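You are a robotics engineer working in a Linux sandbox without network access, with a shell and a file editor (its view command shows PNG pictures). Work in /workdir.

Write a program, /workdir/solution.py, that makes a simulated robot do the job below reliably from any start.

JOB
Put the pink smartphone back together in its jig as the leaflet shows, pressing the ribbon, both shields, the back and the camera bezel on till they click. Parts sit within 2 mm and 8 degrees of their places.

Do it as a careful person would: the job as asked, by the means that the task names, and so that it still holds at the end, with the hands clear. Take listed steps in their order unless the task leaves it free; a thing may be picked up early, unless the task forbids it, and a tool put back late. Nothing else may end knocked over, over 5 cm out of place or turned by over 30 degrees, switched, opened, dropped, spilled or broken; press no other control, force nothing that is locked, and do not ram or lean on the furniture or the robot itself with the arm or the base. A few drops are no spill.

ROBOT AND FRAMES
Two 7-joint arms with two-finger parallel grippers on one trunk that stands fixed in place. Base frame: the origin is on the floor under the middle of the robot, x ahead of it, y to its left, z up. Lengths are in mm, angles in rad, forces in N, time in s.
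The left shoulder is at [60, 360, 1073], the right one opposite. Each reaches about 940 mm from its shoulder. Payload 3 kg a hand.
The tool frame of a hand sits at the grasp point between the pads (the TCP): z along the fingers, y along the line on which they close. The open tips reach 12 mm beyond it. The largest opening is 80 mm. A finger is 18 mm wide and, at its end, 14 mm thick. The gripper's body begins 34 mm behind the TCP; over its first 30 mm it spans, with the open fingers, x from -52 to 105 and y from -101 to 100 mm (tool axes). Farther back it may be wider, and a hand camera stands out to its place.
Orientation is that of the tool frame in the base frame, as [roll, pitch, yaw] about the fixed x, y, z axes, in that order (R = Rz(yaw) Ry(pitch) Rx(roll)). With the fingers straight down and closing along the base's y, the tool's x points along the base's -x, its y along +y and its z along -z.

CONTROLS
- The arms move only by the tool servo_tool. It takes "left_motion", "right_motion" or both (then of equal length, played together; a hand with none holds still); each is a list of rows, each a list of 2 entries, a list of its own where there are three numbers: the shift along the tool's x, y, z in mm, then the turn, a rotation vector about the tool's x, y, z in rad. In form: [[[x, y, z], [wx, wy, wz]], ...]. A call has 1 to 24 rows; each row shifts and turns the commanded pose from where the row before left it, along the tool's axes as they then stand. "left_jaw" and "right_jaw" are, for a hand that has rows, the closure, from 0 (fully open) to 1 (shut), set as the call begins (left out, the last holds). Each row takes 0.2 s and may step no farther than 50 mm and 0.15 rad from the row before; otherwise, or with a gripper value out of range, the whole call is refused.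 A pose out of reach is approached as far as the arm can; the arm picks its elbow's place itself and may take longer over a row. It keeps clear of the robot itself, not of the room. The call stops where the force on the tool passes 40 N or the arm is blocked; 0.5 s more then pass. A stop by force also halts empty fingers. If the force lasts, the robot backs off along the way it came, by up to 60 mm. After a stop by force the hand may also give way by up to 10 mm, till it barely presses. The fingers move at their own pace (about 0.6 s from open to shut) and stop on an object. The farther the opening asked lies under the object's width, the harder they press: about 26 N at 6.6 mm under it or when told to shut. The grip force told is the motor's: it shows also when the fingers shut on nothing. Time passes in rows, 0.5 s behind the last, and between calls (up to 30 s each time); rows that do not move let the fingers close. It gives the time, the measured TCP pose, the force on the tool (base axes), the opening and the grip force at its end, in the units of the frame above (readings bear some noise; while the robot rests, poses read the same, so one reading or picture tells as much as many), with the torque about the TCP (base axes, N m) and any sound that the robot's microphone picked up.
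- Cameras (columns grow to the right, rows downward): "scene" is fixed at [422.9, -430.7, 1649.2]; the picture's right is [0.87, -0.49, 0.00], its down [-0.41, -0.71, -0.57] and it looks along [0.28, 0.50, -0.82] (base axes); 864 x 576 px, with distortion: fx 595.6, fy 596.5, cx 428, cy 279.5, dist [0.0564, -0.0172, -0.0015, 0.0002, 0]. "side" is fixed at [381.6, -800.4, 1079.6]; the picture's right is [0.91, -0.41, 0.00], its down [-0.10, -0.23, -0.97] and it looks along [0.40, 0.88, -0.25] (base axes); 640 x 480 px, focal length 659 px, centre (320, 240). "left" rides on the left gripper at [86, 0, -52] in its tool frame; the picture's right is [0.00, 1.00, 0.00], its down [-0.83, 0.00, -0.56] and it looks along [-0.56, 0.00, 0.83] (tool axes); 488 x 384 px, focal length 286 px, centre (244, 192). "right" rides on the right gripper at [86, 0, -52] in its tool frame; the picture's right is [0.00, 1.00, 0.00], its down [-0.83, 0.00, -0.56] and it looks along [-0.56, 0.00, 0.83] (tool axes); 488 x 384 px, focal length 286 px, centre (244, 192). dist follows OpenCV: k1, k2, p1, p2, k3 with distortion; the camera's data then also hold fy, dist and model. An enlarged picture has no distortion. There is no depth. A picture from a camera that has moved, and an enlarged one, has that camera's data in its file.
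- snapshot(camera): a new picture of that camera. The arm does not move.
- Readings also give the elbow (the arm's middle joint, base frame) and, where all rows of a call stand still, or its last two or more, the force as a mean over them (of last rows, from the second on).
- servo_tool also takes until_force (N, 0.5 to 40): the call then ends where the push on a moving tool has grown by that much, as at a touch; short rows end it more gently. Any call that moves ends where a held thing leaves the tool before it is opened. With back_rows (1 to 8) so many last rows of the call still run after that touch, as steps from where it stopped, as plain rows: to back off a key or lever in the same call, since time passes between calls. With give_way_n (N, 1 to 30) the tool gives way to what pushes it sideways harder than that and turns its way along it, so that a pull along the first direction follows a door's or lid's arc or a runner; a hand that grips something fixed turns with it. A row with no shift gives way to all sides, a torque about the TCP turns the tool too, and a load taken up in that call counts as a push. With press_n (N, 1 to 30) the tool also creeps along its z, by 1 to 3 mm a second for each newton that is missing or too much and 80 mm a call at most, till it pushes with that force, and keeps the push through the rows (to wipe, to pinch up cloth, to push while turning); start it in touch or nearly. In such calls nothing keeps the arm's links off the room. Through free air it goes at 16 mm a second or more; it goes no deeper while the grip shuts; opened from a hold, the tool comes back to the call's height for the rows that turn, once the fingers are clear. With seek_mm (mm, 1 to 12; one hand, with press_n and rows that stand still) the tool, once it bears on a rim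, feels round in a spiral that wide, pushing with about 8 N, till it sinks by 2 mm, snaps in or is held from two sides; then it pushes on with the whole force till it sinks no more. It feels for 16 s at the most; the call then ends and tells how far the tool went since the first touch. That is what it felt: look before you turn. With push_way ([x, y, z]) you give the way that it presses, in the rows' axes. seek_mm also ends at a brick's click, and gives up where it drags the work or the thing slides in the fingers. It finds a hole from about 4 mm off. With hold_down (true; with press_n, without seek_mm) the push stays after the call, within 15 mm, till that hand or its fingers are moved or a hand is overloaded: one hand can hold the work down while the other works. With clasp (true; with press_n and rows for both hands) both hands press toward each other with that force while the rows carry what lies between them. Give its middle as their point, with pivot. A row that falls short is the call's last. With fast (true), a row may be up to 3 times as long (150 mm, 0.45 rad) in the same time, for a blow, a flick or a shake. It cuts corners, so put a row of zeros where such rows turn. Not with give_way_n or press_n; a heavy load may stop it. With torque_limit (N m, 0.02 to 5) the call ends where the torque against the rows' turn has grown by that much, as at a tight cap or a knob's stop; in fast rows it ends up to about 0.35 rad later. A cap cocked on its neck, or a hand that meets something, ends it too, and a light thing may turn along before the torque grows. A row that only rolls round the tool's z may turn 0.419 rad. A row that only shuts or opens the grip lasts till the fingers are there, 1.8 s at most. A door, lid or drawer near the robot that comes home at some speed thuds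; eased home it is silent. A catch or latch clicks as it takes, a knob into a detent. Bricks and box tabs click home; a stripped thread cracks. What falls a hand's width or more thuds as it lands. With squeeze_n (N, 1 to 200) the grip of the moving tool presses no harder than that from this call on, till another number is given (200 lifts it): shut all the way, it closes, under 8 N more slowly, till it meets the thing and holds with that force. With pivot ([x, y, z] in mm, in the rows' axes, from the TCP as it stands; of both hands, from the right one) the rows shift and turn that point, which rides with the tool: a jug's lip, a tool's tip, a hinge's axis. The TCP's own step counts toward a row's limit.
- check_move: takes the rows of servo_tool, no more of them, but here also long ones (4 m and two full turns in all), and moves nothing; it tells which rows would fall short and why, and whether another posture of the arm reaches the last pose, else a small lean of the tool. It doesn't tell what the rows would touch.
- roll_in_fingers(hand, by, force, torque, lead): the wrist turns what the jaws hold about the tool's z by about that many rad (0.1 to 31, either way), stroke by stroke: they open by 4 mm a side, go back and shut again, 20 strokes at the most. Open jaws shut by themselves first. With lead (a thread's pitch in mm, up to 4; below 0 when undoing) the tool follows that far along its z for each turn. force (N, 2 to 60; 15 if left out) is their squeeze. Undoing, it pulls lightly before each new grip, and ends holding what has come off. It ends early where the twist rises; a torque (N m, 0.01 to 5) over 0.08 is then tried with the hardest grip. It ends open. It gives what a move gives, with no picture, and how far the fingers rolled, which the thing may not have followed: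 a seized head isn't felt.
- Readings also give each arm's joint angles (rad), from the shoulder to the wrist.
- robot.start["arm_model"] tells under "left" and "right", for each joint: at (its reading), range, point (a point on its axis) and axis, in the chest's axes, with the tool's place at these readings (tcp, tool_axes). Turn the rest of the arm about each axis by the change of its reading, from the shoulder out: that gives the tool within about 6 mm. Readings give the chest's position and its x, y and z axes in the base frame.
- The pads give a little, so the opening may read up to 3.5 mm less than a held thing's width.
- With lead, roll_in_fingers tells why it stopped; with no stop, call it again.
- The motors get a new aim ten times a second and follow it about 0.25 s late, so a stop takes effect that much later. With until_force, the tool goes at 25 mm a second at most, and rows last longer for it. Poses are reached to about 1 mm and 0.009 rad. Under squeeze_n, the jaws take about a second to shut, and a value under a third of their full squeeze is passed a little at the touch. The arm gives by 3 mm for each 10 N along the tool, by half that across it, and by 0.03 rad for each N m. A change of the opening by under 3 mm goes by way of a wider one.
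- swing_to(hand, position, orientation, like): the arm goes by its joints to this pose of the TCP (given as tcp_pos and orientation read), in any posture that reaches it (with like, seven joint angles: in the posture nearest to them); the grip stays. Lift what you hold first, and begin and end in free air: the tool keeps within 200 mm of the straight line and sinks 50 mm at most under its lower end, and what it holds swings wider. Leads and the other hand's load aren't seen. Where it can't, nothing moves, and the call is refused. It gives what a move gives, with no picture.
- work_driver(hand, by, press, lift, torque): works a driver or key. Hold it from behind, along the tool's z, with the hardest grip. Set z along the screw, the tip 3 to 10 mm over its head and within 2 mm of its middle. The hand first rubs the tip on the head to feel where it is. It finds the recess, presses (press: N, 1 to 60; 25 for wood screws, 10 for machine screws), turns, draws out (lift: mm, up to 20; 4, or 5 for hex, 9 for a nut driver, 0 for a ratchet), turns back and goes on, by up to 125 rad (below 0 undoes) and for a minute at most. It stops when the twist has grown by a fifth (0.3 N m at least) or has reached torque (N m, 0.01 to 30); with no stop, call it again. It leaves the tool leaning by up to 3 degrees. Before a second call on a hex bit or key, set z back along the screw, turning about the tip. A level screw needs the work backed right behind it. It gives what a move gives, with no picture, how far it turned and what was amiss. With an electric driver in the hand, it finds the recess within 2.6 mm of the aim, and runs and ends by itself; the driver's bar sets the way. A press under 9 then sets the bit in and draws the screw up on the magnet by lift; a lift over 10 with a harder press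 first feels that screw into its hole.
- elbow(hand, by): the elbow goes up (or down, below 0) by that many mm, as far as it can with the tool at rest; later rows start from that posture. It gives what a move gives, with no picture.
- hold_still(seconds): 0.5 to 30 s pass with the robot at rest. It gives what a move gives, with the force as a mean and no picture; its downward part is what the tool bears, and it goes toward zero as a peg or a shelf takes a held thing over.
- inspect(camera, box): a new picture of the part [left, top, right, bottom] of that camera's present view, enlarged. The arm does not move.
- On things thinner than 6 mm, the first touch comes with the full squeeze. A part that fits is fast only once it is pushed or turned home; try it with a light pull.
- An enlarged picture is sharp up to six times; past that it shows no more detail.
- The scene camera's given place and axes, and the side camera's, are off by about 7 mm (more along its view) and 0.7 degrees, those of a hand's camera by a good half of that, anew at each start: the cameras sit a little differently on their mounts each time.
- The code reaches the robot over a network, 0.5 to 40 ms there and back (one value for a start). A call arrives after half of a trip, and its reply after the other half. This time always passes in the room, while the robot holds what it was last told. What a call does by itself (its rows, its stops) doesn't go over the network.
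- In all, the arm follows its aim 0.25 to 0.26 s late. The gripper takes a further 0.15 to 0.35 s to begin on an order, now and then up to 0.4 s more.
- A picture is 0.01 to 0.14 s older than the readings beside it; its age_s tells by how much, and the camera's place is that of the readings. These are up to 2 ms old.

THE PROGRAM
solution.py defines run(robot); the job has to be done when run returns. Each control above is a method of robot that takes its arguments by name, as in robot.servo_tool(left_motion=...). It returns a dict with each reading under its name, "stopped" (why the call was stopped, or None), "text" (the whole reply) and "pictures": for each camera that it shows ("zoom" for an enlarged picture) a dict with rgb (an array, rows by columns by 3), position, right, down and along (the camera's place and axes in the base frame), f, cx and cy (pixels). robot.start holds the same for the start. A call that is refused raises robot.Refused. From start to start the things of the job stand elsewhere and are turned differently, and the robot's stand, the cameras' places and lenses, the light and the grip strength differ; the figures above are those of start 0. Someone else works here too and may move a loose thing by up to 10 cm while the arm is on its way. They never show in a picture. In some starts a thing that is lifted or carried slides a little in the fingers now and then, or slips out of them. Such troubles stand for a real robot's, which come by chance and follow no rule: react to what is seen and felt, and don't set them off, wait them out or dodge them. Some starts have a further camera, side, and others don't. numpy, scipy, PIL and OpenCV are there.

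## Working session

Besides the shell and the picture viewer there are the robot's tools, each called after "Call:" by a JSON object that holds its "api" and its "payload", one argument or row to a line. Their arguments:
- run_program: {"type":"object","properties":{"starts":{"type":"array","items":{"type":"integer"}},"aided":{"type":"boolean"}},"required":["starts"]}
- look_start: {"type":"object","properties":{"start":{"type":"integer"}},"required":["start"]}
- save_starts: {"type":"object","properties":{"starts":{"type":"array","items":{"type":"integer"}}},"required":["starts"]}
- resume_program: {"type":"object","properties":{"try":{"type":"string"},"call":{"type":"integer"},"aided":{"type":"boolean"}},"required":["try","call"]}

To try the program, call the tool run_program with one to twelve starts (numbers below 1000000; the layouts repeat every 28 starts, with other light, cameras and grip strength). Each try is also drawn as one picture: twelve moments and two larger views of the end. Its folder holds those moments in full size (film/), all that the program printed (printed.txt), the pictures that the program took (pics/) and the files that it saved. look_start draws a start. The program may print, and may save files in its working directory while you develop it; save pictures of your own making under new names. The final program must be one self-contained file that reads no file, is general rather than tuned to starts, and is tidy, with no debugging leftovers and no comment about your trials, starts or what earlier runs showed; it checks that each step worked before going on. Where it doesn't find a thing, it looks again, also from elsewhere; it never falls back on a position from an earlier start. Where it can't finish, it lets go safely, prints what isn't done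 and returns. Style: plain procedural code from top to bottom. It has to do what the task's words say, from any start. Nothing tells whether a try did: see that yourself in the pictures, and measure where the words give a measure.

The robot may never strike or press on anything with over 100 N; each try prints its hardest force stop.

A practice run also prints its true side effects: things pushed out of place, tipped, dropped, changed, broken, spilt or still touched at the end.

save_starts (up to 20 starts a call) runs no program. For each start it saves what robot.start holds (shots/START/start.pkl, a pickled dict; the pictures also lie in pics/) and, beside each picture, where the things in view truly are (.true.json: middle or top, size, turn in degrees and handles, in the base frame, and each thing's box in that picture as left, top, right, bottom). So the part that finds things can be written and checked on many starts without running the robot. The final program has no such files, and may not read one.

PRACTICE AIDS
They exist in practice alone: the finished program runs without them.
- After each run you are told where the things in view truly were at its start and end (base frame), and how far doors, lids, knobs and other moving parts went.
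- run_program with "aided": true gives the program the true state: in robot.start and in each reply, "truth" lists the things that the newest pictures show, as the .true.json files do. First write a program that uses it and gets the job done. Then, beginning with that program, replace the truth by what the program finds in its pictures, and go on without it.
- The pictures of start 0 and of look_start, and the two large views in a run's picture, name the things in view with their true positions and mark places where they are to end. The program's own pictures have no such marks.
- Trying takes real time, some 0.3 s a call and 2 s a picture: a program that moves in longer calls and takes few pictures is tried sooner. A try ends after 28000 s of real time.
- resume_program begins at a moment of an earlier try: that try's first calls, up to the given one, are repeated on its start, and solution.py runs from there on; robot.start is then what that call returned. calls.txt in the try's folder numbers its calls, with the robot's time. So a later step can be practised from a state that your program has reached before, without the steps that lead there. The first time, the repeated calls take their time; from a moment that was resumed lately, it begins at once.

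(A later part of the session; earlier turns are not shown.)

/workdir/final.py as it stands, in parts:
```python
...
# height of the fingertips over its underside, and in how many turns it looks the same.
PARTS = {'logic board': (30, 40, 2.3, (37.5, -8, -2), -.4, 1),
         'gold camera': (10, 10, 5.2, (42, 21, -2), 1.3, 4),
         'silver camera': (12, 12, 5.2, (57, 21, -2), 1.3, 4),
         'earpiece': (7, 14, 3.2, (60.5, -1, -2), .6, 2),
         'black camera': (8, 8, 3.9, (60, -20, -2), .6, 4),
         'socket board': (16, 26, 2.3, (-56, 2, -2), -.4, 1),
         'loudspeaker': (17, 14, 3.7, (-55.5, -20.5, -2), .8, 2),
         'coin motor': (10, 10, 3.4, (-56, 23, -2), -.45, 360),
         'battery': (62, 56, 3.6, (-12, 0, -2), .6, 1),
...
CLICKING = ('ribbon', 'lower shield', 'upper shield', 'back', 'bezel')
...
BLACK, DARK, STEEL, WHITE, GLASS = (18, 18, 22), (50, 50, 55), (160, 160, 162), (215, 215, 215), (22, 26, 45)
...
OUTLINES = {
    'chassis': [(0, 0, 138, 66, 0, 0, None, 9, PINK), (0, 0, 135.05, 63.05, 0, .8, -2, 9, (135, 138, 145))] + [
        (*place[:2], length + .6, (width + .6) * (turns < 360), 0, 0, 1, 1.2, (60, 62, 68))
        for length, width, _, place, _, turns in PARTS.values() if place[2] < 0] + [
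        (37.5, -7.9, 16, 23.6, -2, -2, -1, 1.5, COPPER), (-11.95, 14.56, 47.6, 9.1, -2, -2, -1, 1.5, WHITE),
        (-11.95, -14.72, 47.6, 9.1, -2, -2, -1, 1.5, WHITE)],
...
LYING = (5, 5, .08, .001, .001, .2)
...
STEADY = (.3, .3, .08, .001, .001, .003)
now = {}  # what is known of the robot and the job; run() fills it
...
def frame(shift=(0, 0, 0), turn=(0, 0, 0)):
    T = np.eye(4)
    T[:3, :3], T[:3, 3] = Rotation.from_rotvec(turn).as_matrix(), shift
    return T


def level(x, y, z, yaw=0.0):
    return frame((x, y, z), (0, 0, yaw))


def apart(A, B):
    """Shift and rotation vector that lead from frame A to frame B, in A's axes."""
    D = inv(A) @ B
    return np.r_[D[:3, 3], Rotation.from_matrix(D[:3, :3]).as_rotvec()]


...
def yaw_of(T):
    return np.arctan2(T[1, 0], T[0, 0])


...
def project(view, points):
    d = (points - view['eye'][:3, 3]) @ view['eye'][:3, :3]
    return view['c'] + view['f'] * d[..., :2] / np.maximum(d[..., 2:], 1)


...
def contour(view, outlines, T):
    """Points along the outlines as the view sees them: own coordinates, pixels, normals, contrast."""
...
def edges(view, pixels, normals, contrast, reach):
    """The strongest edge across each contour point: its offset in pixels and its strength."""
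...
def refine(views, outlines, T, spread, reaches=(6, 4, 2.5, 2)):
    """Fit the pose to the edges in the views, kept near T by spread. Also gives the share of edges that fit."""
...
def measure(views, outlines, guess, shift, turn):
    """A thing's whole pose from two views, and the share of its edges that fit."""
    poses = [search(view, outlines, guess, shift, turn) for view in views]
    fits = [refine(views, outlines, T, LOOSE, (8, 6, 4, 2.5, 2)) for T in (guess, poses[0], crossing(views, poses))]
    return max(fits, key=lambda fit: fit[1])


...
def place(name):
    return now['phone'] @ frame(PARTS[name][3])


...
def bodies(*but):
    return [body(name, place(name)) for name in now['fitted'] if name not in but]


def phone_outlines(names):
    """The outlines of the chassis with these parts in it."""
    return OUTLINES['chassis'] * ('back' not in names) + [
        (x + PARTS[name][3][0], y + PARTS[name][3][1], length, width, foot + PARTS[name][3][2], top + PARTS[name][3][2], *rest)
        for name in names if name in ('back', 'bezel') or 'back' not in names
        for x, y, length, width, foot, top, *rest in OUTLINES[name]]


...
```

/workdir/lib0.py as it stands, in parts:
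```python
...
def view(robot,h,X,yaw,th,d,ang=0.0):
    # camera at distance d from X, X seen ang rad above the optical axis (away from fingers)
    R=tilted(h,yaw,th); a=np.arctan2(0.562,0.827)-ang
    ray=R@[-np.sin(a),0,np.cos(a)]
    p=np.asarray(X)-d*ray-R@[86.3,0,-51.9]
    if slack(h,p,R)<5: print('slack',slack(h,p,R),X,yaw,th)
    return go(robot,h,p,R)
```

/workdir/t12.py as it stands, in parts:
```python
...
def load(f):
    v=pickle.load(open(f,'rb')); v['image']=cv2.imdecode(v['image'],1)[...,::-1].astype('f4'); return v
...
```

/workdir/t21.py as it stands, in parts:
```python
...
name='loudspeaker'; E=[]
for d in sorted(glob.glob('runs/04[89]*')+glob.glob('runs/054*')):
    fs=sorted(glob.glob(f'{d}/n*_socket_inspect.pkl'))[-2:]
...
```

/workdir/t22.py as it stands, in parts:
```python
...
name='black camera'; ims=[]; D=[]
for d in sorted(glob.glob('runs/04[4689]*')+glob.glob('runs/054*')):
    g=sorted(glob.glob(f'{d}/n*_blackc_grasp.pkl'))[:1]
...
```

View /workdir/v/a.png

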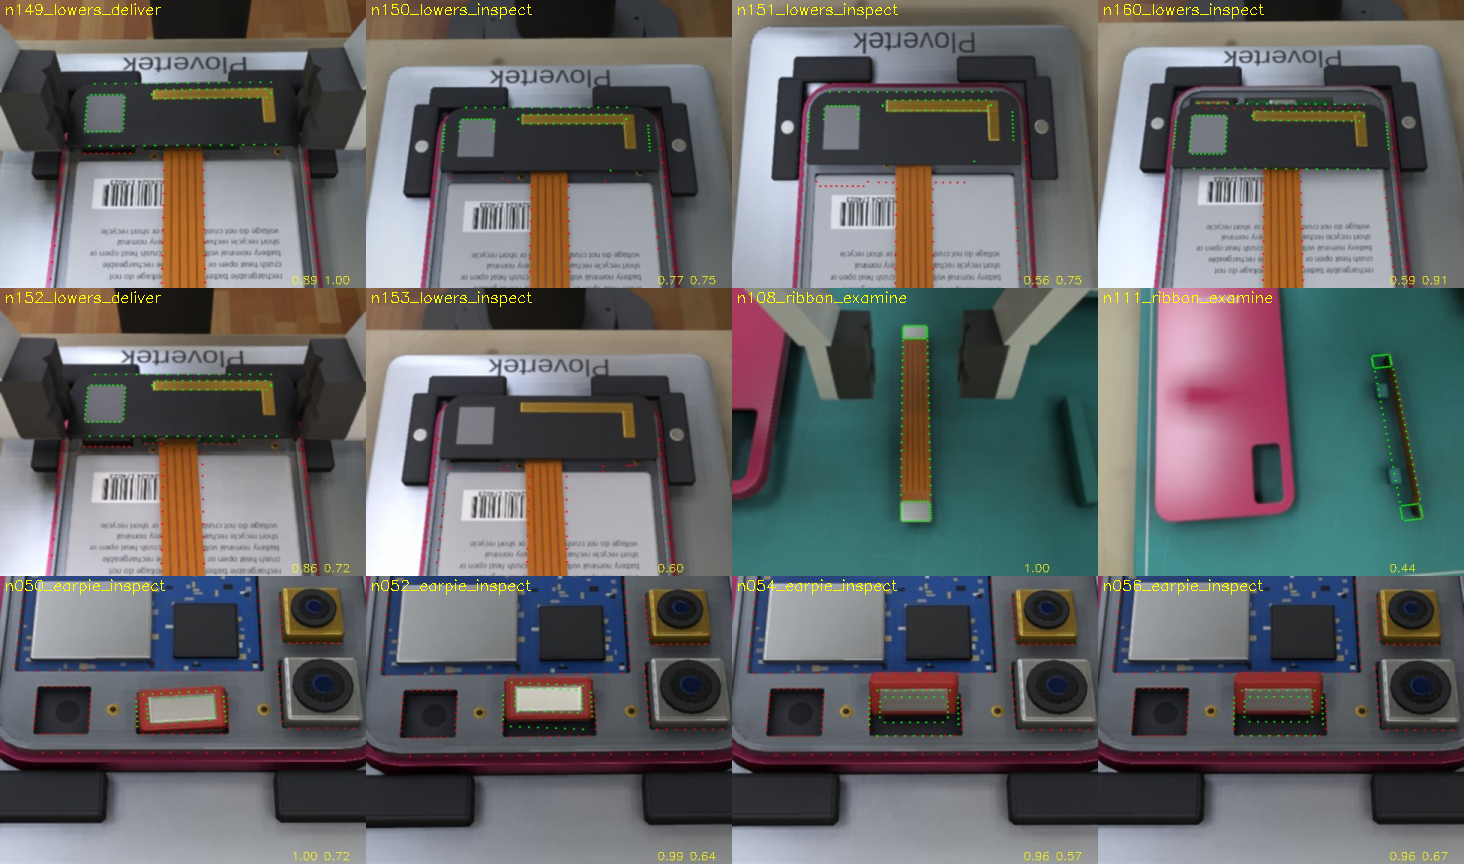

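```bash
cd /workdir && cat > t23.py <<'EOF'
from t12 import *
import time
names=list(PARTS)
def tied(fs,name):
    vs=[load(f) for f in fs]
    now.update(phone=vs[-1]['state']['phone'],fitted=[n for n in vs[-1]['state']['fitted']])
    length, width, _, (_, _, depth) = PARTS[name][:4]
    views=[(v,v['fits']['chassis'][2]) for v in vs]; now['phone']=views[-1][1]
    x, y = length / 2 + .3, width / 2 + .3
    rim = [(place(name) @ frame(turn=(0, 0, k * np.pi / 2)), ((x, y)[k % 2], -99, -1), (99, 99, 1.9)) for k in range(4) if depth < 0]
    return [dict(view, eye=now['phone'] @ inv(phone) @ view['eye'], screens=view['screens'] + rim + bodies(name, 'back')) for view, phone in views][::-1]
def show(views,name,T,k=2.2,r=75):
    out=[]
    for v in views:
        c=project(v,place(name)[:3,3]+(0,0,2)).astype(int)
        im=cv2.resize(np.pad(v['image'],((r,r),(r,r),(0,0)))[c[1]:c[1]+2*r,c[0]:c[0]+2*r,::-1].astype('u1'),None,fx=k,fy=k,interpolation=cv2.INTER_CUBIC)
        for p in contour(v,OUTLINES[name],T)[1]: cv2.circle(im,tuple(np.round((p-c+r+.5)*k).astype(int)),1,(0,255,0),-1)
        out.append(im[::-1,::-1])
    return np.vstack(out)
def fm(name,r): e=apart(place(name),r[0]); return '[%5.2f %5.2f %5.2f|%4.0f %4.0f %4.0f] %.2f'%(*e[:3],*np.degrees(e[3:]),r[1])
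def leaned(views,name,outlines):
    """Poses with one edge on the rim."""
    length,width=PARTS[name][:2]; fits=[]
    for a,side in ((0,length),(1,width),(2,length),(3,width)):
        for over in (.6,2):
            tilt=np.arcsin(2/(side-over)); R=level(0,0,0,a*np.pi/2)
            G=place(name)@R@frame((over+.3,0,side/2*np.sin(tilt)),(0,-tilt,0))@inv(R)
            fits.append(measure(views,outlines,G,2,.15))
    return fits
if __name__=='__main__':
    name='earpiece'; ims=[]
    for n in (50,52,54,56,58):
        views=tied([glob.glob(f'runs/066_start102/n{m:03d}*pkl')[0] for m in (n,n+1)],name); t=time.time()
        a=measure(views,OUTLINES[name],place(name),5.3,.2); t1=time.time()
        b=max(leaned(views,name,OUTLINES[name]),key=lambda f:f[1])
        print(n,fm(name,a),fm(name,b),'%.2f %.2f'%(t1-t,time.time()-t1)); ims.append(show(views,name,b[0],2,70))
    cv2.imwrite('v/a.png',np.hstack(ims))
EOF
python3 t23.py
```

```text
50 [ 0.52 -0.22  0.95|  -0    1    4] 0.73 [-0.58 -0.31  1.11|  -2   18    4] 0.75 0.19 1.54
52 [-1.14 -0.46  1.50|  -7   -1    1] 0.65 [-3.17 -0.36  2.09|  -5   32   -1] 0.81 0.24 1.87
54 [ 0.10 -0.30  1.70|  -0   11    0] 0.58 [ 1.14  0.37 -0.77|  -1   11    0] 0.73 0.24 1.58
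56 [ 0.25 -0.30  1.87|  -0    9    0] 0.67 [-2.78 -0.37  1.56|  -1   31   -0] 0.71 0.18 1.45
58 [-2.98 -0.37  0.70|  -1   16    0] 0.85 [-3.92 -0.32  2.40|  -0   46   -0] 0.90 0.17 1.42
```

View /workdir/v/a.png

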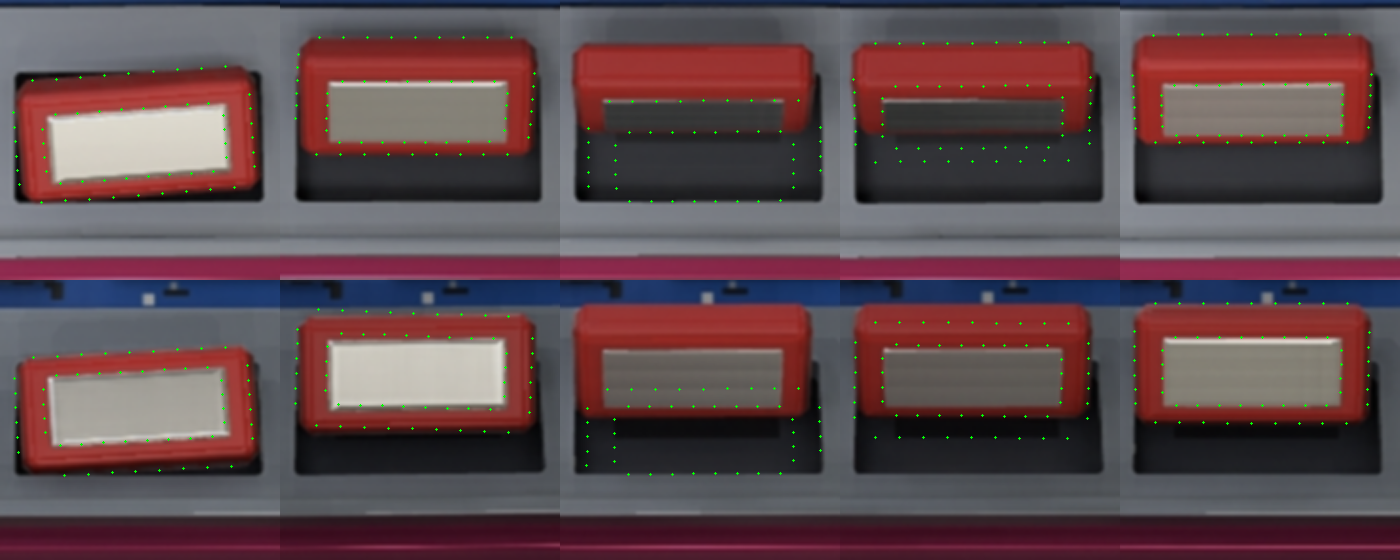

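```bash
cd /workdir && cat > t24.py <<'EOF'
from t23 import *
def setc(o,cs): return [(*x[:6],c,*x[7:]) for x,c in zip(o,cs)]+o[len(cs):]
NEW={'earpiece':(2,-2),'gold camera':(2,),'socket board':(-2,),'coin motor':(0,-2),'loudspeaker':(1,2),'logic board':(-2,)}
def pairs(name,runs=('048','049','054','066')):
    for r in runs:
        for d in sorted(glob.glob(f'runs/{r}_*')):
            fs=sorted(glob.glob(f'{d}/n*_{name.replace(" ","")[:6]}_inspect.pkl'))
            if len(fs)>=2: yield d,fs[:2]
if __name__=='__main__':
  for name,cs in NEW.items():
    R={0:[],1:[]}
    for d,fs in pairs(name):
        try: views=tied(fs,name)
        except KeyError: continue
        for k,o in enumerate((OUTLINES[name],setc(OUTLINES[name],cs))):
            o=o[1:] if o[0][-1]==DARK else o
            T,s=measure(views,o,place(name),min(3+max(PARTS[name][:2])/6,12),.2); e=apart(place(name),T)
            R[k].append([s,*e[:3],*np.degrees(e[3:])])
    for k in R:
        A=np.array(R[k]); print('%-13s'%name,k,len(A),'share',np.percentile(A[:,0],[0,10,50]),'med',np.median(A[:,1:6],0),'p85',np.percentile(abs(A[:,1:6]-np.median(A[:,1:6],0)),85,0))
  name='earpiece'; o=setc(OUTLINES[name],NEW[name])
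  for n in (50,52,54,56,58):
        views=tied([glob.glob(f'runs/066_start102/n{m:03d}*pkl')[0] for m in (n,n+1)],name)
        print(n,fm(name,measure(views,o,place(name),5.3,.2)),fm(name,max(leaned(views,name,o),key=lambda f:f[1])))
EOF
python3 t24.py
```

```text
earpiece      0 48 share [0.72 0.76 0.84] med [-0.07  0.01  0.17 -0.76  0.71] p85 [0.17 0.42 0.14 1.47 2.92]
earpiece      1 48 share [0.87 0.88 0.98] med [-0.04  0.07  0.13 -0.17  0.24] p85 [0.19 0.36 0.08 0.67 0.54]
gold camera   0 48 share [0.64 0.84 0.88] med [0.11 0.42 0.14 4.77 0.26] p85 [0.23 0.24 0.06 3.76 2.2 ]
gold camera   1 48 share [0.58 0.86 0.93] med [0.11 0.01 0.18 0.03 0.  ] p85 [0.23 0.25 0.06 0.49 0.49]
socket board  0 47 share [0.82 0.84 0.89] med [ 0.13 -0.04  0.12 -0.11  0.26] p85 [0.37 0.2  0.41 0.54 4.49]
socket board  1 47 share [0.91 0.94 0.95] med [ 0.14 -0.04  0.11 -0.17  0.33] p85 [0.23 0.17 0.05 0.29 0.38]
coin motor    0 44 share [0.68 0.9  0.95] med [ 0.1  -0.04 -0.06 -0.7   0.21] p85 [0.28 0.27 0.09 0.85 0.6 ]
coin motor    1 44 share [0.81 0.84 0.93] med [ 0.14 -0.05 -0.1  -0.73 -1.14] p85 [0.27 0.25 0.12 1.45 0.96]
loudspeaker   0 47 share [0.84 0.86 0.89] med [ 0.05 -0.07  0.26  0.24  0.64] p85 [0.35 0.27 0.06 0.49 0.43]
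loudspeaker   1 47 share [0.66 0.72 0.72] med [ 0.06 -0.09  0.29  0.22  1.  ] p85 [0.38 0.27 0.07 0.42 0.44]
logic board   0 48 share [0.87 0.88 0.91] med [ 0.11 -0.06  0.06  0.05  0.12] p85 [0.27 0.3  0.07 0.28 0.21]
logic board   1 48 share [0.88 0.95 0.97] med [ 0.08 -0.04  0.02  0.01  0.07] p85 [0.21 0.25 0.04 0.17 0.14]
50 [-0.65 -0.03  1.08|  -1   19    4] 0.93 [-0.63 -0.04  1.08|  -1   19    4] 0.93
52 [-3.19 -0.07  1.77|  -0   32    0] 0.91 [-3.19 -0.08  1.78|  -1   32    0] 0.93
54 [-1.91 -0.34 -0.09|  -1   -3    0] 0.44 [-4.26 -0.30  2.96|  -0   65    0] 0.84
56 [-1.96 -0.34 -0.19|  -0   -4    0] 0.43 [-4.27 -0.30  2.97|   0   65    0] 0.87
58 [-3.91 -0.29  2.22|   0   44    0] 0.88 [-3.91 -0.28  2.24|   0   44    0] 0.88
```

```bash
cd /workdir && cat > t25.py <<'EOF'
from t24 import *
import collections
for name in ('earpiece','gold camera','socket board','logic board'):
  old=OUTLINES[name]; new=setc(old,NEW[name]); R=collections.defaultdict(list)
  for d in sorted(glob.glob('runs/04[89]*')+glob.glob('runs/054*')+glob.glob('runs/066*')):
    k=0
    for f in sorted(glob.glob(f'{d}/n*_{name.replace(" ","")[:6]}_*.pkl'))[:9]:
        kind=f.split('_')[-1][:-4]
        if kind not in('examine','grasp','deliver'): continue
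        v=load(f)
        if name not in v['fits']: continue
        scr,eye,T,s=v['fits'][name]; v['screens']=scr; v['eye']=eye
        if kind=='examine': kind+=str(k%2); k+=1
        a=refine([v],old,T,LYING); b=refine([v],new,T,LYING)
        if a[1]>.6: R[kind].append((a[1],b[1],*apart(a[0],b[0])[:2],f))
  for k,r in R.items():
    A=np.array([x[:4] for x in r]); print('%-12s %-8s'%(name,k),len(r),'old',np.percentile(A[:,0],[0,10,50]),'new',np.percentile(A[:,1],[0,10,50]),'shift',np.median(A[:,2:],0),abs(A[:,2:]).max(0),min(r,key=lambda x:x[1])[4][5:22])
EOF
python3 t25.py
```

```text
earpiece     examine0 49 old [0.7  0.98 1.  ] new [0.74 0.87 0.98] shift [ 0.01 -0.02] [0.05 0.12] 066_start106/n047
earpiece     examine1 48 old [0.67 0.87 0.93] new [0.57 0.99 1.  ] shift [ 0.   -0.01] [0.04 0.16] 066_start100/n045
earpiece     grasp    48 old [0.61 0.76 0.91] new [0.5  0.75 0.81] shift [-0.02  0.  ] [0.15 0.13] 066_start106/n048
earpiece     deliver  129 old [0.81 0.92 1.  ] new [0.39 0.58 0.81] shift [ 0.   -0.05] [0.17 0.37] 054_start89/n051_
gold camera  examine0 49 old [0.68 0.76 0.84] new [0.73 0.82 0.88] shift [-0.01 -0.01] [0.04 0.05] 054_start87/n027_
gold camera  examine1 48 old [0.76 0.82 0.89] new [0.76 0.84 0.89] shift [ 0. -0.] [0.01 0.03] 066_start107/n027
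gold camera  grasp    47 old [0.83 0.86 0.9 ] new [0.78 0.81 0.84] shift [-0.  0.] [0.02 0.01] 048_start61/n029_
gold camera  deliver  115 old [0.72 0.77 0.85] new [0.62 0.69 0.76] shift [ 0.02 -0.  ] [0.06 0.02] 048_start40/n033_
socket board examine0 47 old [0.96 0.98 0.98] new [0.93 0.93 0.95] shift [-0.01 -0.01] [0.03 0.04] 048_start40/n062_
socket board examine1 47 old [0.79 0.87 0.94] new [0.77 0.85 0.91] shift [-0.01 -0.01] [0.04 0.02] 066_start107/n070
socket board grasp    47 old [0.79 0.86 0.91] new [0.79 0.85 0.88] shift [0.01 0.  ] [0.04 0.03] 066_start107/n071
socket board deliver  107 old [0.76 0.8  0.88] new [0.74 0.82 0.87] shift [-0.02 -0.  ] [0.05 0.03] 048_start59/n069_
logic board  examine0 49 old [0.95 0.98 0.99] new [0.84 0.92 0.97] shift [ 0.01 -0.01] [0.02 0.03] 066_start107/n019
logic board  examine1 49 old [0.89 0.95 0.98] new [0.68 0.75 0.9 ] shift [-0.02 -0.01] [0.04 0.07] 049_start83/n022_
logic board  grasp    49 old [0.87 0.89 0.92] new [0.71 0.74 0.78] shift [-0.02 -0.  ] [0.04 0.02] 066_start107/n021
logic board  deliver  123 old [0.88 0.91 0.96] new [0.76 0.81 0.87] shift [-0.02  0.  ] [0.04 0.02] 054_start86/n025_
```

```bash
cd /workdir && cat > t26.py <<'EOF'
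from t24 import *
import collections
R=collections.defaultdict(list)
for d in sorted(glob.glob('runs/04[9]*')+glob.glob('runs/054*')+glob.glob('runs/066*')):
  for tag in ('lowers','uppers','back','ribbon','bezel'):
    k=collections.Counter()
    for f in sorted(glob.glob(f'{d}/n*_{tag}_*.pkl'))[:9]:
        kind=f.split('_')[-1][:-4]
        if kind not in('inspect','deliver'): continue
        v=load(f); k[kind]+=1
        if 'chassis' not in v['fits'] or k[kind]>2: continue
        scr,eye,T,s=v['fits']['chassis']; v['screens']=scr; v['eye']=eye; fitted=v['state']['fitted']
        if tag=='ribbon' and 'ribbon' in fitted: continue
        T=v['state']['phone']; T=level(*T[:2,3],v['state']['deck'][v['state']['hand']],yaw_of(T)); row=[]
        for names in ([n for n in fitted if n in CLICKING],[n for n in fitted if n in CLICKING[3:]]):
            o=phone_outlines(names); a=refine([v],o,T,STEADY,(4,3,2,2)); p,px,nr,c=contour(v,o,a[0])
            row+=[a[1],len(p),(abs(nr[:,1])>.7).sum()]
        R[tag,kind,k[kind]].append(row)
for k,r in R.items():
    A=np.array(r); print('%-7s %-8s %d n%d'%(*k,len(r)),'with',np.percentile(A[:,0],[0,10,50]),'pts %d x %d'%tuple(np.median(A[:,1:3],0)),'| without',np.percentile(A[:,3],[0,10,50]),'pts %d x %d'%tuple(np.median(A[:,4:6],0)),'min',A[:,4].min())
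EOF
python3 t26.py
```

```text
lowers  deliver  1 n28 with [0.67 0.77 0.93] pts 145 x 27 | without [0.67 0.78 0.92] pts 105 x 27 min 79.0
lowers  deliver  2 n28 with [0.6  0.76 0.97] pts 65 x 17 | without [0.2  0.82 0.97] pts 43 x 17 min 18.0
lowers  inspect  1 n28 with [0.36 0.53 0.63] pts 66 x 17 | without [0.43 0.43 0.47] pts 46 x 17 min 37.0
uppers  deliver  1 n28 with [0.81 0.84 0.93] pts 136 x 77 | without [0.81 0.84 0.93] pts 127 x 73 min 72.0
uppers  deliver  2 n28 with [0.72 0.85 0.97] pts 64 x 41 | without [0.8  0.91 0.98] pts 55 x 41 min 46.0
uppers  inspect  1 n27 with [0.75 0.78 0.88] pts 107 x 38 | without [0.73 0.82 0.89] pts 92 x 38 min 55.0
uppers  inspect  2 n26 with [0.71 0.8  0.9 ] pts 106 x 53 | without [0.7  0.81 0.92] pts 96 x 53 min 64.0
back    deliver  1 n28 with [0.46 0.77 0.84] pts 176 x 102 | without [0.44 0.52 0.63] pts 58 x 37 min 37.0
back    deliver  2 n28 with [0. 0. 0.] pts 0 x 0 | without [0. 0. 0.] pts 0 x 0 min 0.0
ribbon  deliver  1 n32 with [0.91 0.98 1.  ] pts 89 x 36 | without [0.91 0.98 1.  ] pts 89 x 36 min 71.0
ribbon  deliver  2 n32 with [0.88 0.91 0.98] pts 176 x 75 | without [0.88 0.91 0.98] pts 176 x 75 min 116.0
ribbon  inspect  1 n31 with [0.77 0.78 0.82] pts 205 x 78 | without [0.77 0.78 0.82] pts 205 x 78 min 175.0
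ribbon  inspect  2 n28 with [0.77 0.8  0.86] pts 204 x 86 | without [0.77 0.8  0.86] pts 204 x 86 min 174.0
bezel   deliver  1 n28 with [0.3  0.57 0.64] pts 68 x 27 | without [0.3  0.57 0.64] pts 68 x 27 min 63.0
bezel   deliver  2 n28 with [0.56 0.65 0.81] pts 22 x 21 | without [0.56 0.65 0.81] pts 22 x 21 min 21.0
bezel   inspect  1 n28 with [0.54 0.64 0.77] pts 26 x 15 | without [0.54 0.64 0.77] pts 26 x 15 min 26.0
bezel   inspect  2 n22 with [0.56 0.68 0.8 ] pts 25 x 15 | without [0.56 0.68 0.8 ] pts 25 x 15 min 25.0
lowers  inspect  2 n18 with [0.4  0.73 0.9 ] pts 76 x 33 | without [0.31 0.73 0.88] pts 60 x 33 min 47.0
```

```bash
cd /workdir && cat > t27.py <<'EOF'
from t24 import *
def passfail(f):
    v=load(f); scr,eye,T,s=v['fits']['chassis']; v['screens']=scr; v['eye']=eye; fitted=v['state']['fitted']
    T=v['state']['phone']; T=level(*T[:2,3],v['state']['deck'][v['state']['hand']],yaw_of(T))
    o=phone_outlines([n for n in fitted if n in CLICKING]); T,s=refine([v],o,T,STEADY,(4,3,2,2)); p,px,nr,c=contour(v,o,T)
    off,st=edges(v,px,nr,c,2); k=1.45
    im=cv2.resize(v['image'][...,::-1].astype('u1'),None,fx=k,fy=k,interpolation=cv2.INTER_CUBIC)
    for q,a,b in zip(px,off,st): cv2.circle(im,tuple(np.round((q+.5)*k).astype(int)),2,(0,255,0) if abs(a)<1.2 and b>3 else (0,0,255) if b<=3 else (255,0,0),-1)
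    im=im[::-1,::-1].copy(); cv2.putText(im,'%s %.2f'%(f[5:-4],s),(2,14),0,.5,(0,255,255)); return im
if __name__=='__main__':
    fs=[sorted(glob.glob(p))[0] for p in sys.argv[1:]]
    ims=[passfail(f) for f in fs]
    cv2.imwrite('v/a.png',np.vstack([np.hstack(ims[i:i+2]) for i in range(0,len(ims),2)]))
EOF
python3 t27.py 'runs/054_start85/n*lowers_inspect.pkl' 'runs/066_start100/n*lowers_inspect.pkl' 'runs/054_start85/n*bezel_deliver.pkl' 'runs/054_start85/n*bezel_inspect.pkl'
```

```text
(no output)
```

View /workdir/v/a.png

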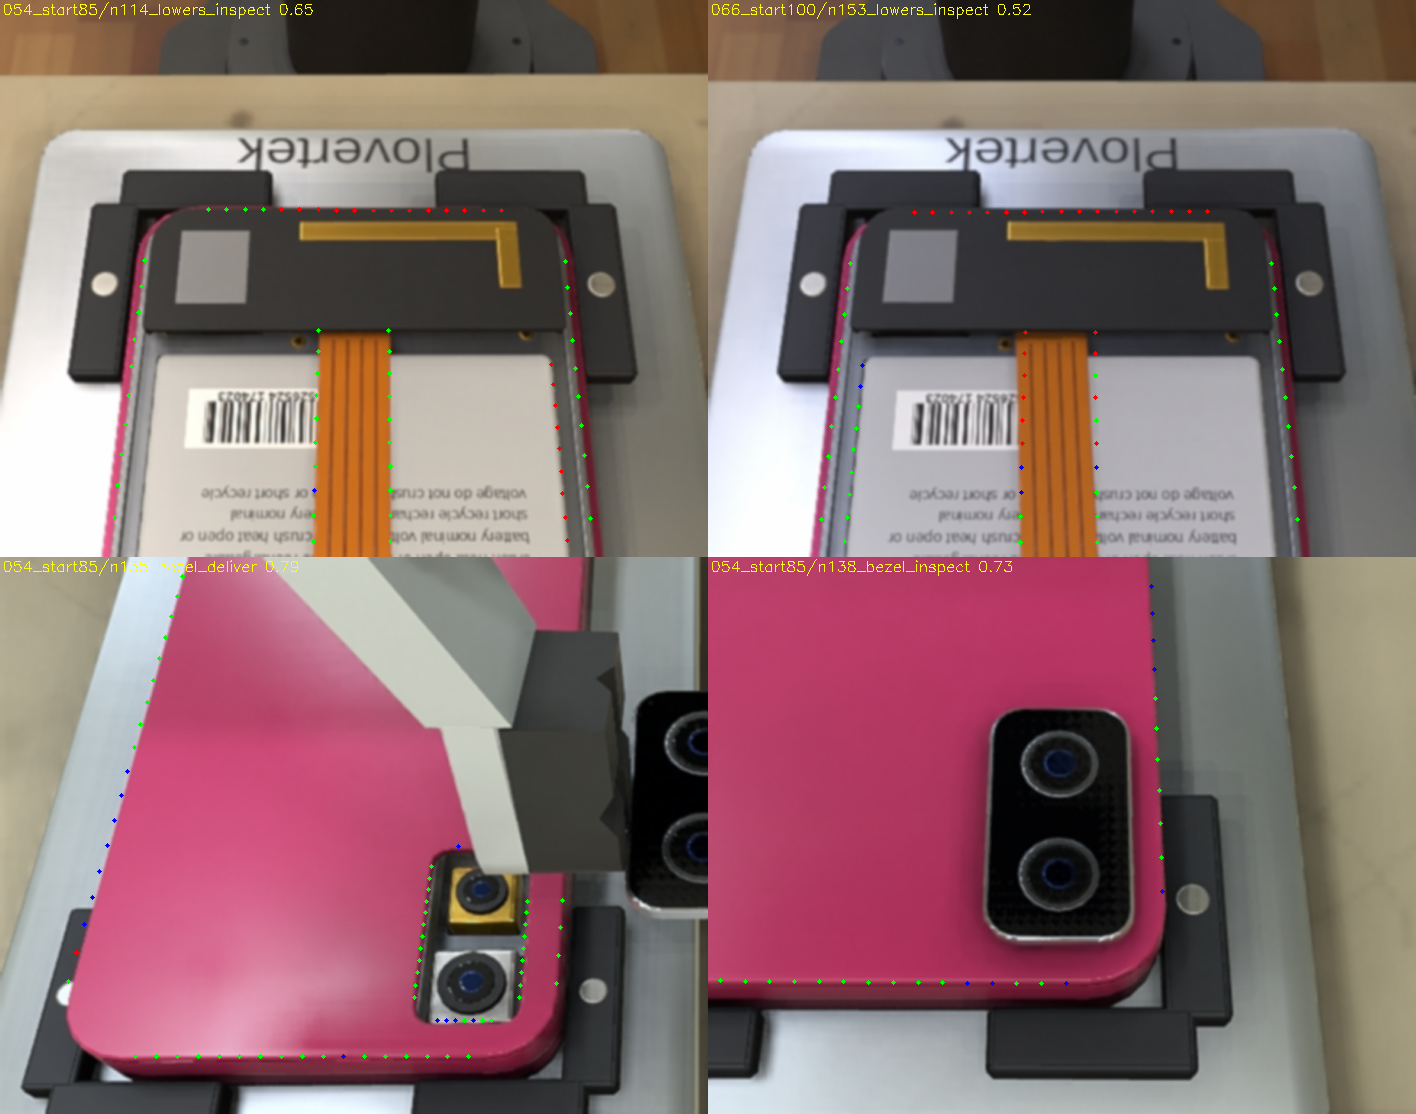

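```bash
cd /workdir && cat > t28.py <<'EOF'
from t24 import *
import collections, final
R=collections.defaultdict(list)
full={n.replace(' ','')[:6]:n for n in PARTS}
def box(name,T,w,up):
    l,wd,h=PARTS[name][:3]; return T,(-l/2-w,-wd/2-w,0),(l/2+w,wd/2+w,h+up)
for d in sorted(glob.glob('runs/054*')+glob.glob('runs/066*')):
  for tag in ('coinmo','batter','ribbon','lowers','uppers','back'):
    k=collections.Counter(); name=full[tag]
    for f in sorted(glob.glob(f'{d}/n*_{tag}_*.pkl'))[:9]:
        kind=f.split('_')[-1][:-4]
        if kind not in('inspect','deliver'): continue
        v=load(f); k[kind]+=1; fitted=v['state']['fitted']
        if 'chassis' not in v['fits'] or k[kind]>2 or name in fitted: continue
        scr,eye,T,s=v['fits']['chassis']; v['eye']=eye
        T=v['state']['phone']; now['phone']=T; T=level(*T[:2,3],v['state']['deck'][v['state']['hand']],yaw_of(T)); row=[]
        for w,rib in ((.1,1),(.1,0),(.5,0)):
            own=[box(name,place(name),.6,2)] if kind=='inspect' else [scr[4]]
            v['screens']=scr[:4]+own+[box(n,place(n),w,-.3) for n in fitted]
            o=phone_outlines([n for n in fitted if n in CLICKING[1-rib:]]); a=refine([v],o,T,STEADY,(4,3,2,2)); p,px,nr,c=contour(v,o,a[0])
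            row+=[a[1],len(p),(abs(nr[:,1])>.7).sum()]
        R[tag,kind,k[kind]].append(row)
for k,r in sorted(R.items()):
    A=np.array(r); print('%-7s %-8s %d n%d'%(*k,len(r)),*['| %s %3d %2d'%(np.percentile(A[:,i],[0,10,50]),*np.median(A[:,i+1:i+3],0)) for i in (0,3,6)])
EOF
python3 t28.py
```

```text
back    deliver  1 n17 | [0.46 0.77 0.85] 177 102 | [0.42 0.8  0.84] 161 102 | [0.51 0.8  0.83] 139 80
back    deliver  2 n17 | [0. 0. 0.]   0  0 | [0. 0. 0.]   0  0 | [0. 0. 0.]   0  0
batter  deliver  1 n20 | [0.88 0.89 0.93] 198 66 | [0.88 0.89 0.93] 198 66 | [0.81 0.86 0.92] 177 55
batter  deliver  2 n20 | [0.88 0.94 0.99] 115 37 | [0.88 0.94 0.99] 115 37 | [0.86 0.95 1.  ]  94 35
batter  inspect  1 n19 | [0.85 0.87 0.88] 159 69 | [0.85 0.87 0.88] 159 69 | [0.72 0.72 0.81] 107 43
batter  inspect  2 n17 | [0.93 0.95 0.98] 120 41 | [0.93 0.95 0.98] 120 41 | [0.97 1.   1.  ]  42  0
coinmo  deliver  1 n22 | [0.89 0.97 1.  ] 256 105 | [0.89 0.97 1.  ] 256 105 | [0.89 0.96 1.  ] 208 70
coinmo  deliver  2 n22 | [0.93 0.93 0.95]  76 46 | [0.93 0.93 0.95]  76 46 | [0.91 0.92 0.95]  68 44
coinmo  inspect  1 n21 | [0.68 1.   1.  ]  70 47 | [0.68 1.   1.  ]  70 47 | [0.68 1.   1.  ]  69 47
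coinmo  inspect  2 n17 | [1. 1. 1.]  58 40 | [1. 1. 1.]  58 40 | [1. 1. 1.]  31 23
lowers  deliver  1 n17 | [0.67 0.75 0.93] 144 28 | [0.72 0.82 0.92] 105 28 | [0.42 0.51 0.9 ]  40  6
lowers  deliver  2 n17 | [0.72 0.76 0.98]  65 17 | [0.8  0.88 0.97]  43 17 | [0.71 0.93 0.97]  30  8
lowers  inspect  1 n17 | [0.5 0.7 0.8]  44  0 | [0.65 0.65 0.65]  26  0 | [1. 1. 1.]  17  0
lowers  inspect  2 n11 | [0.44 0.53 0.91]  73 33 | [0.25 0.67 0.88]  57 33 | [0.45 1.   1.  ]  33 17
ribbon  deliver  1 n21 | [0.91 0.98 1.  ]  88 35 | [0.91 0.98 1.  ]  88 35 | [0.97 1.   1.  ]  30  0
ribbon  deliver  2 n21 | [0.88 0.91 0.98] 175 74 | [0.88 0.91 0.98] 175 74 | [0.94 0.98 1.  ]  75  7
ribbon  inspect  1 n21 | [0.76 0.78 0.81] 205 78 | [0.76 0.78 0.81] 205 78 | [0.74 0.74 0.86] 137 49
ribbon  inspect  2 n20 | [0.78 0.81 0.87] 201 84 | [0.78 0.81 0.87] 201 84 | [0.99 1.   1.  ]  65 17
uppers  deliver  1 n17 | [0.81 0.85 0.94] 135 79 | [0.81 0.85 0.94] 130 74 | [0.62 0.77 0.87]  69 17
uppers  deliver  2 n17 | [0.84 0.85 0.97]  63 42 | [0.91 0.94 0.98]  55 42 | [0.92 0.95 1.  ]  24 17
uppers  inspect  1 n16 | [0.77 0.78 0.91]  96 37 | [0.79 0.81 0.9 ]  82 37 | [0.98 1.   1.  ]  48 17
uppers  inspect  2 n15 | [0.71 0.82 0.92]  96 57 | [0.7  0.83 0.92]  88 57 | [1. 1. 1.]  43 17
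```

```bash
cd /workdir && ls f/ && cat build.sh && wc -l f/[1-4]*.py && cat f/1data.py
```

```text
1data.py
2move.py
3see.py
4job.py
9dev.py
r14.py
r16.py
r90.py
r92.py
x1.py
x2.py
x3.py
x4.py
xa.py
xb.py
xc.py
xd.py
xd_body.py
xe.py
xe_body.py
xf.py
#!/bin/bash
cd /workdir; cat f/1data.py f/2move.py f/3see.py f/4job.py > final.py
if [ "$1" = final ]; then cp final.py solution.py; else cat final.py f/9dev.py $1 > solution.py; fi
python3 -m py_compile solution.py && wc -l final.py
   65 f/1data.py
  154 f/2move.py
  241 f/3see.py
  590 f/4job.py
 1050 total
import cv2
import numpy as np
from numpy.linalg import inv, norm
from scipy.optimize import least_squares
from scipy.spatial.transform import Rotation

# ---------------------------------------------------------------- the kit
# A thing's frame has its origin in the middle of its underside (the chassis: of its deck), x towards
# the phone's top and z up.
# Each part, in the leaflet's order: length, width, height, its place in the chassis' frame, the
# height of the fingertips over its underside, and in how many turns it looks the same.
PARTS = {'logic board': (30, 40, 2.3, (37.5, -8, -2), -.4, 1),
         'gold camera': (10, 10, 5.2, (42, 21, -2), 1.3, 4),
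         'silver camera': (12, 12, 5.2, (57, 21, -2), 1.3, 4),
         'earpiece': (7, 14, 3.2, (60.5, -1, -2), .6, 2),
         'black camera': (8, 8, 3.9, (60, -20, -2), .6, 4),
         'socket board': (16, 26, 2.3, (-56, 2, -2), -.4, 1),
         'loudspeaker': (17, 14, 3.7, (-55.5, -20.5, -2), .8, 2),
         'coin motor': (10, 10, 3.4, (-56, 23, -2), -.45, 360),
         'battery': (62, 56, 3.6, (-12, 0, -2), .6, 1),
         'ribbon': (85, 10, .6, (-12.5, 0, 2.3), -1, 2),
         'lower shield': (20, 60, 3, (-56, 0, 0), .2, 1),
         'upper shield': (45, 44, 3, (43.4, -8, 0), .2, 1),
         'back': (138, 66, 5, (0, 0, 0), .5, 1),
         'bezel': (31, 17, 2.7, (49.9, 21.1, 3.8), .3, 2)}
CLICKING = ('ribbon', 'lower shield', 'upper shield', 'back', 'bezel')
TABLE, POSTS, DECK = 740, 13, 19  # the table's height; over it the boards' posts and the chassis' deck

# Outlines from above: x, y, length, width (0: a circle), z of the foot, z of the top, contrast,
# corner radius, colour. Contrast is 1 where the inside is darker, -1 where it is lighter, -2 where
# it is less pink, 0 where it may be either, and None where the edge isn't used for measuring.
BLACK, DARK, STEEL, WHITE, GLASS = (18, 18, 22), (50, 50, 55), (160, 160, 162), (215, 215, 215), (22, 26, 45)
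GOLD, COPPER, RED, PINK, TEAL = (190, 145, 45), (190, 112, 58), (175, 50, 45), (190, 45, 100), (50, 145, 145)
OUTLINES = {
    'chassis': [(0, 0, 138, 66, 0, 0, None, 9, PINK), (0, 0, 135.05, 63.05, 0, .8, -2, 9, (135, 138, 145))] + [
        (*place[:2], length + .6, (width + .6) * (turns < 360), 0, 0, 1, 1.2, (60, 62, 68))
        for length, width, _, place, _, turns in PARTS.values() if place[2] < 0] + [
        (37.5, -7.9, 16, 23.6, -2, -2, -1, 1.5, COPPER), (-11.95, 14.56, 47.6, 9.1, -2, -2, -1, 1.5, WHITE),
        (-11.95, -14.72, 47.6, 9.1, -2, -2, -1, 1.5, WHITE)],
    'logic board': [(0, 0, 30, 40, .3, 1.1, 0, 1.5, (40, 78, 145)), (-11.05, 8, 4.5, 9.5, 2.15, 2.15, -1, .6, WHITE),
                    (-11.05, 8, 1.5, 7.45, 2.3, 2.3, 1, .4, DARK), (5, -8, 15.7, 19.7, 2.15, 2.25, 0, 1, STEEL),
                    (7, 11, 11, 11, 1.55, 1.8, 0, 1, DARK), (-9.6, -10, 6.8, 11.7, 1.95, 1.95, 0, 1, COPPER)],
    'socket board': [(0, 0, 15.9, 25.9, .1, 1.05, 0, 1.2, (50, 135, 80)), (4.5, -2, 4.45, 9.45, 2.15, 2.15, -1, .6, WHITE),
                     (4.5, -2, 1.5, 7.45, 2.3, 2.3, 1, .4, DARK), (-3, 8, 2.7, 3.7, 1.95, 1.95, 0, .7, GOLD),
                     (-4.5, -2, 7, 8.5, 2.3, 2.3, None, 1, STEEL)],
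    'loudspeaker': [(0, 0, 16.8, 13.8, .45, 2.95, 1, 1.5, DARK), (0, 0, 12.95, 9.7, 3.7, 3.7, -1, 1, COPPER)],
    'silver camera': [(0, 0, 11.8, 11.8, .8, 3.7, 0, 1.2, STEEL), (0, 0, 9.47, 0, 4.4, 5.2, 1, 0, DARK),
                      (0, 0, 6.55, 0, 5.15, 5.15, 0, 0, GLASS)],
    'gold camera': [(0, 0, 9.8, 9.8, .8, 3.7, 0, 1.2, GOLD), (0, 0, 7.48, 0, 4.4, 5.2, 1, 0, DARK),
                    (0, 0, 5.16, 0, 5.15, 5.15, 0, 0, GLASS)],
    'black camera': [(0, 0, 7.8, 7.8, .2, 2.5, 1, 1.2, DARK), (0, 0, 3.83, 0, 3.87, 3.87, 0, 0, GLASS),
                     (0, 0, 2, 0, 3.9, 3.9, -1, 0, GLASS)],
    'earpiece': [(0, 0, 6.8, 13.8, .4, 2.5, 0, 1.2, RED), (0, 0, 4.15, 10.5, 3.2, 3.2, 0, .8, (150, 140, 135))],
    'coin motor': [(0, 0, 9.8, 0, .2, 3.1, 0, 0, STEEL), (0, 0, 7.17, 0, 3.35, 3.35, 0, 0, (65, 105, 185))],
    'bezel': [(0, 0, 30, 16, 2.66, 2.66, 1, 4.6, BLACK), (7.3, 0, 9.1, 0, 2.72, 2.72, -1, 0, DARK),
              (-7.3, 0, 9.1, 0, 2.72, 2.72, -1, 0, DARK)],
    'battery': [(0, 0, 62, 56, 3.3, 3.4, 0, 2, (180, 180, 182)), (27.8, 0, 6.4, 56, 3.6, 3.6, None, 0, GOLD),
                (-21.2, -11.55, 8.75, 23.05, 3.62, 3.62, -1, 1, STEEL)],
    'ribbon': [(0, 0, 85, 10, .6, .6, 0, 9, COPPER), (39, 0, 6.9, 9.9, -.4, -.4, 0, 1, STEEL),
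               (-39, 0, 6.9, 9.9, -.4, -.4, 0, 1, STEEL)],
    'upper shield': [(0, 0, 44.9, 44, 2.85, 2.95, 0, 6.5, STEEL), (-7, 0, 22, 34, 3, 3, 1, 1, DARK),
                     (17.05, 7, 3, 12, 3, 3, 0, .6, RED)],
    'lower shield': [(0, 0, 20, 60, 2.7, 3, 0, 6, (40, 42, 46)), (0, -20.5, 12, 10, 3.3, 3.3, -1, 1, STEEL),
                     (-6, 7.7, 3.05, 32, 3.25, 3.25, -1, 1.4, GOLD), (0, 22.2, 10, 3, 3.25, 3.25, None, 0, GOLD)],
    'back': [(0, 0, 138, 66, 4.2, 5, 0, 11, PINK), (49.9, 21.1, 28.2, 14.2, 4.8, 4.8, 0, 3.5, (70, 95, 95))]}
```

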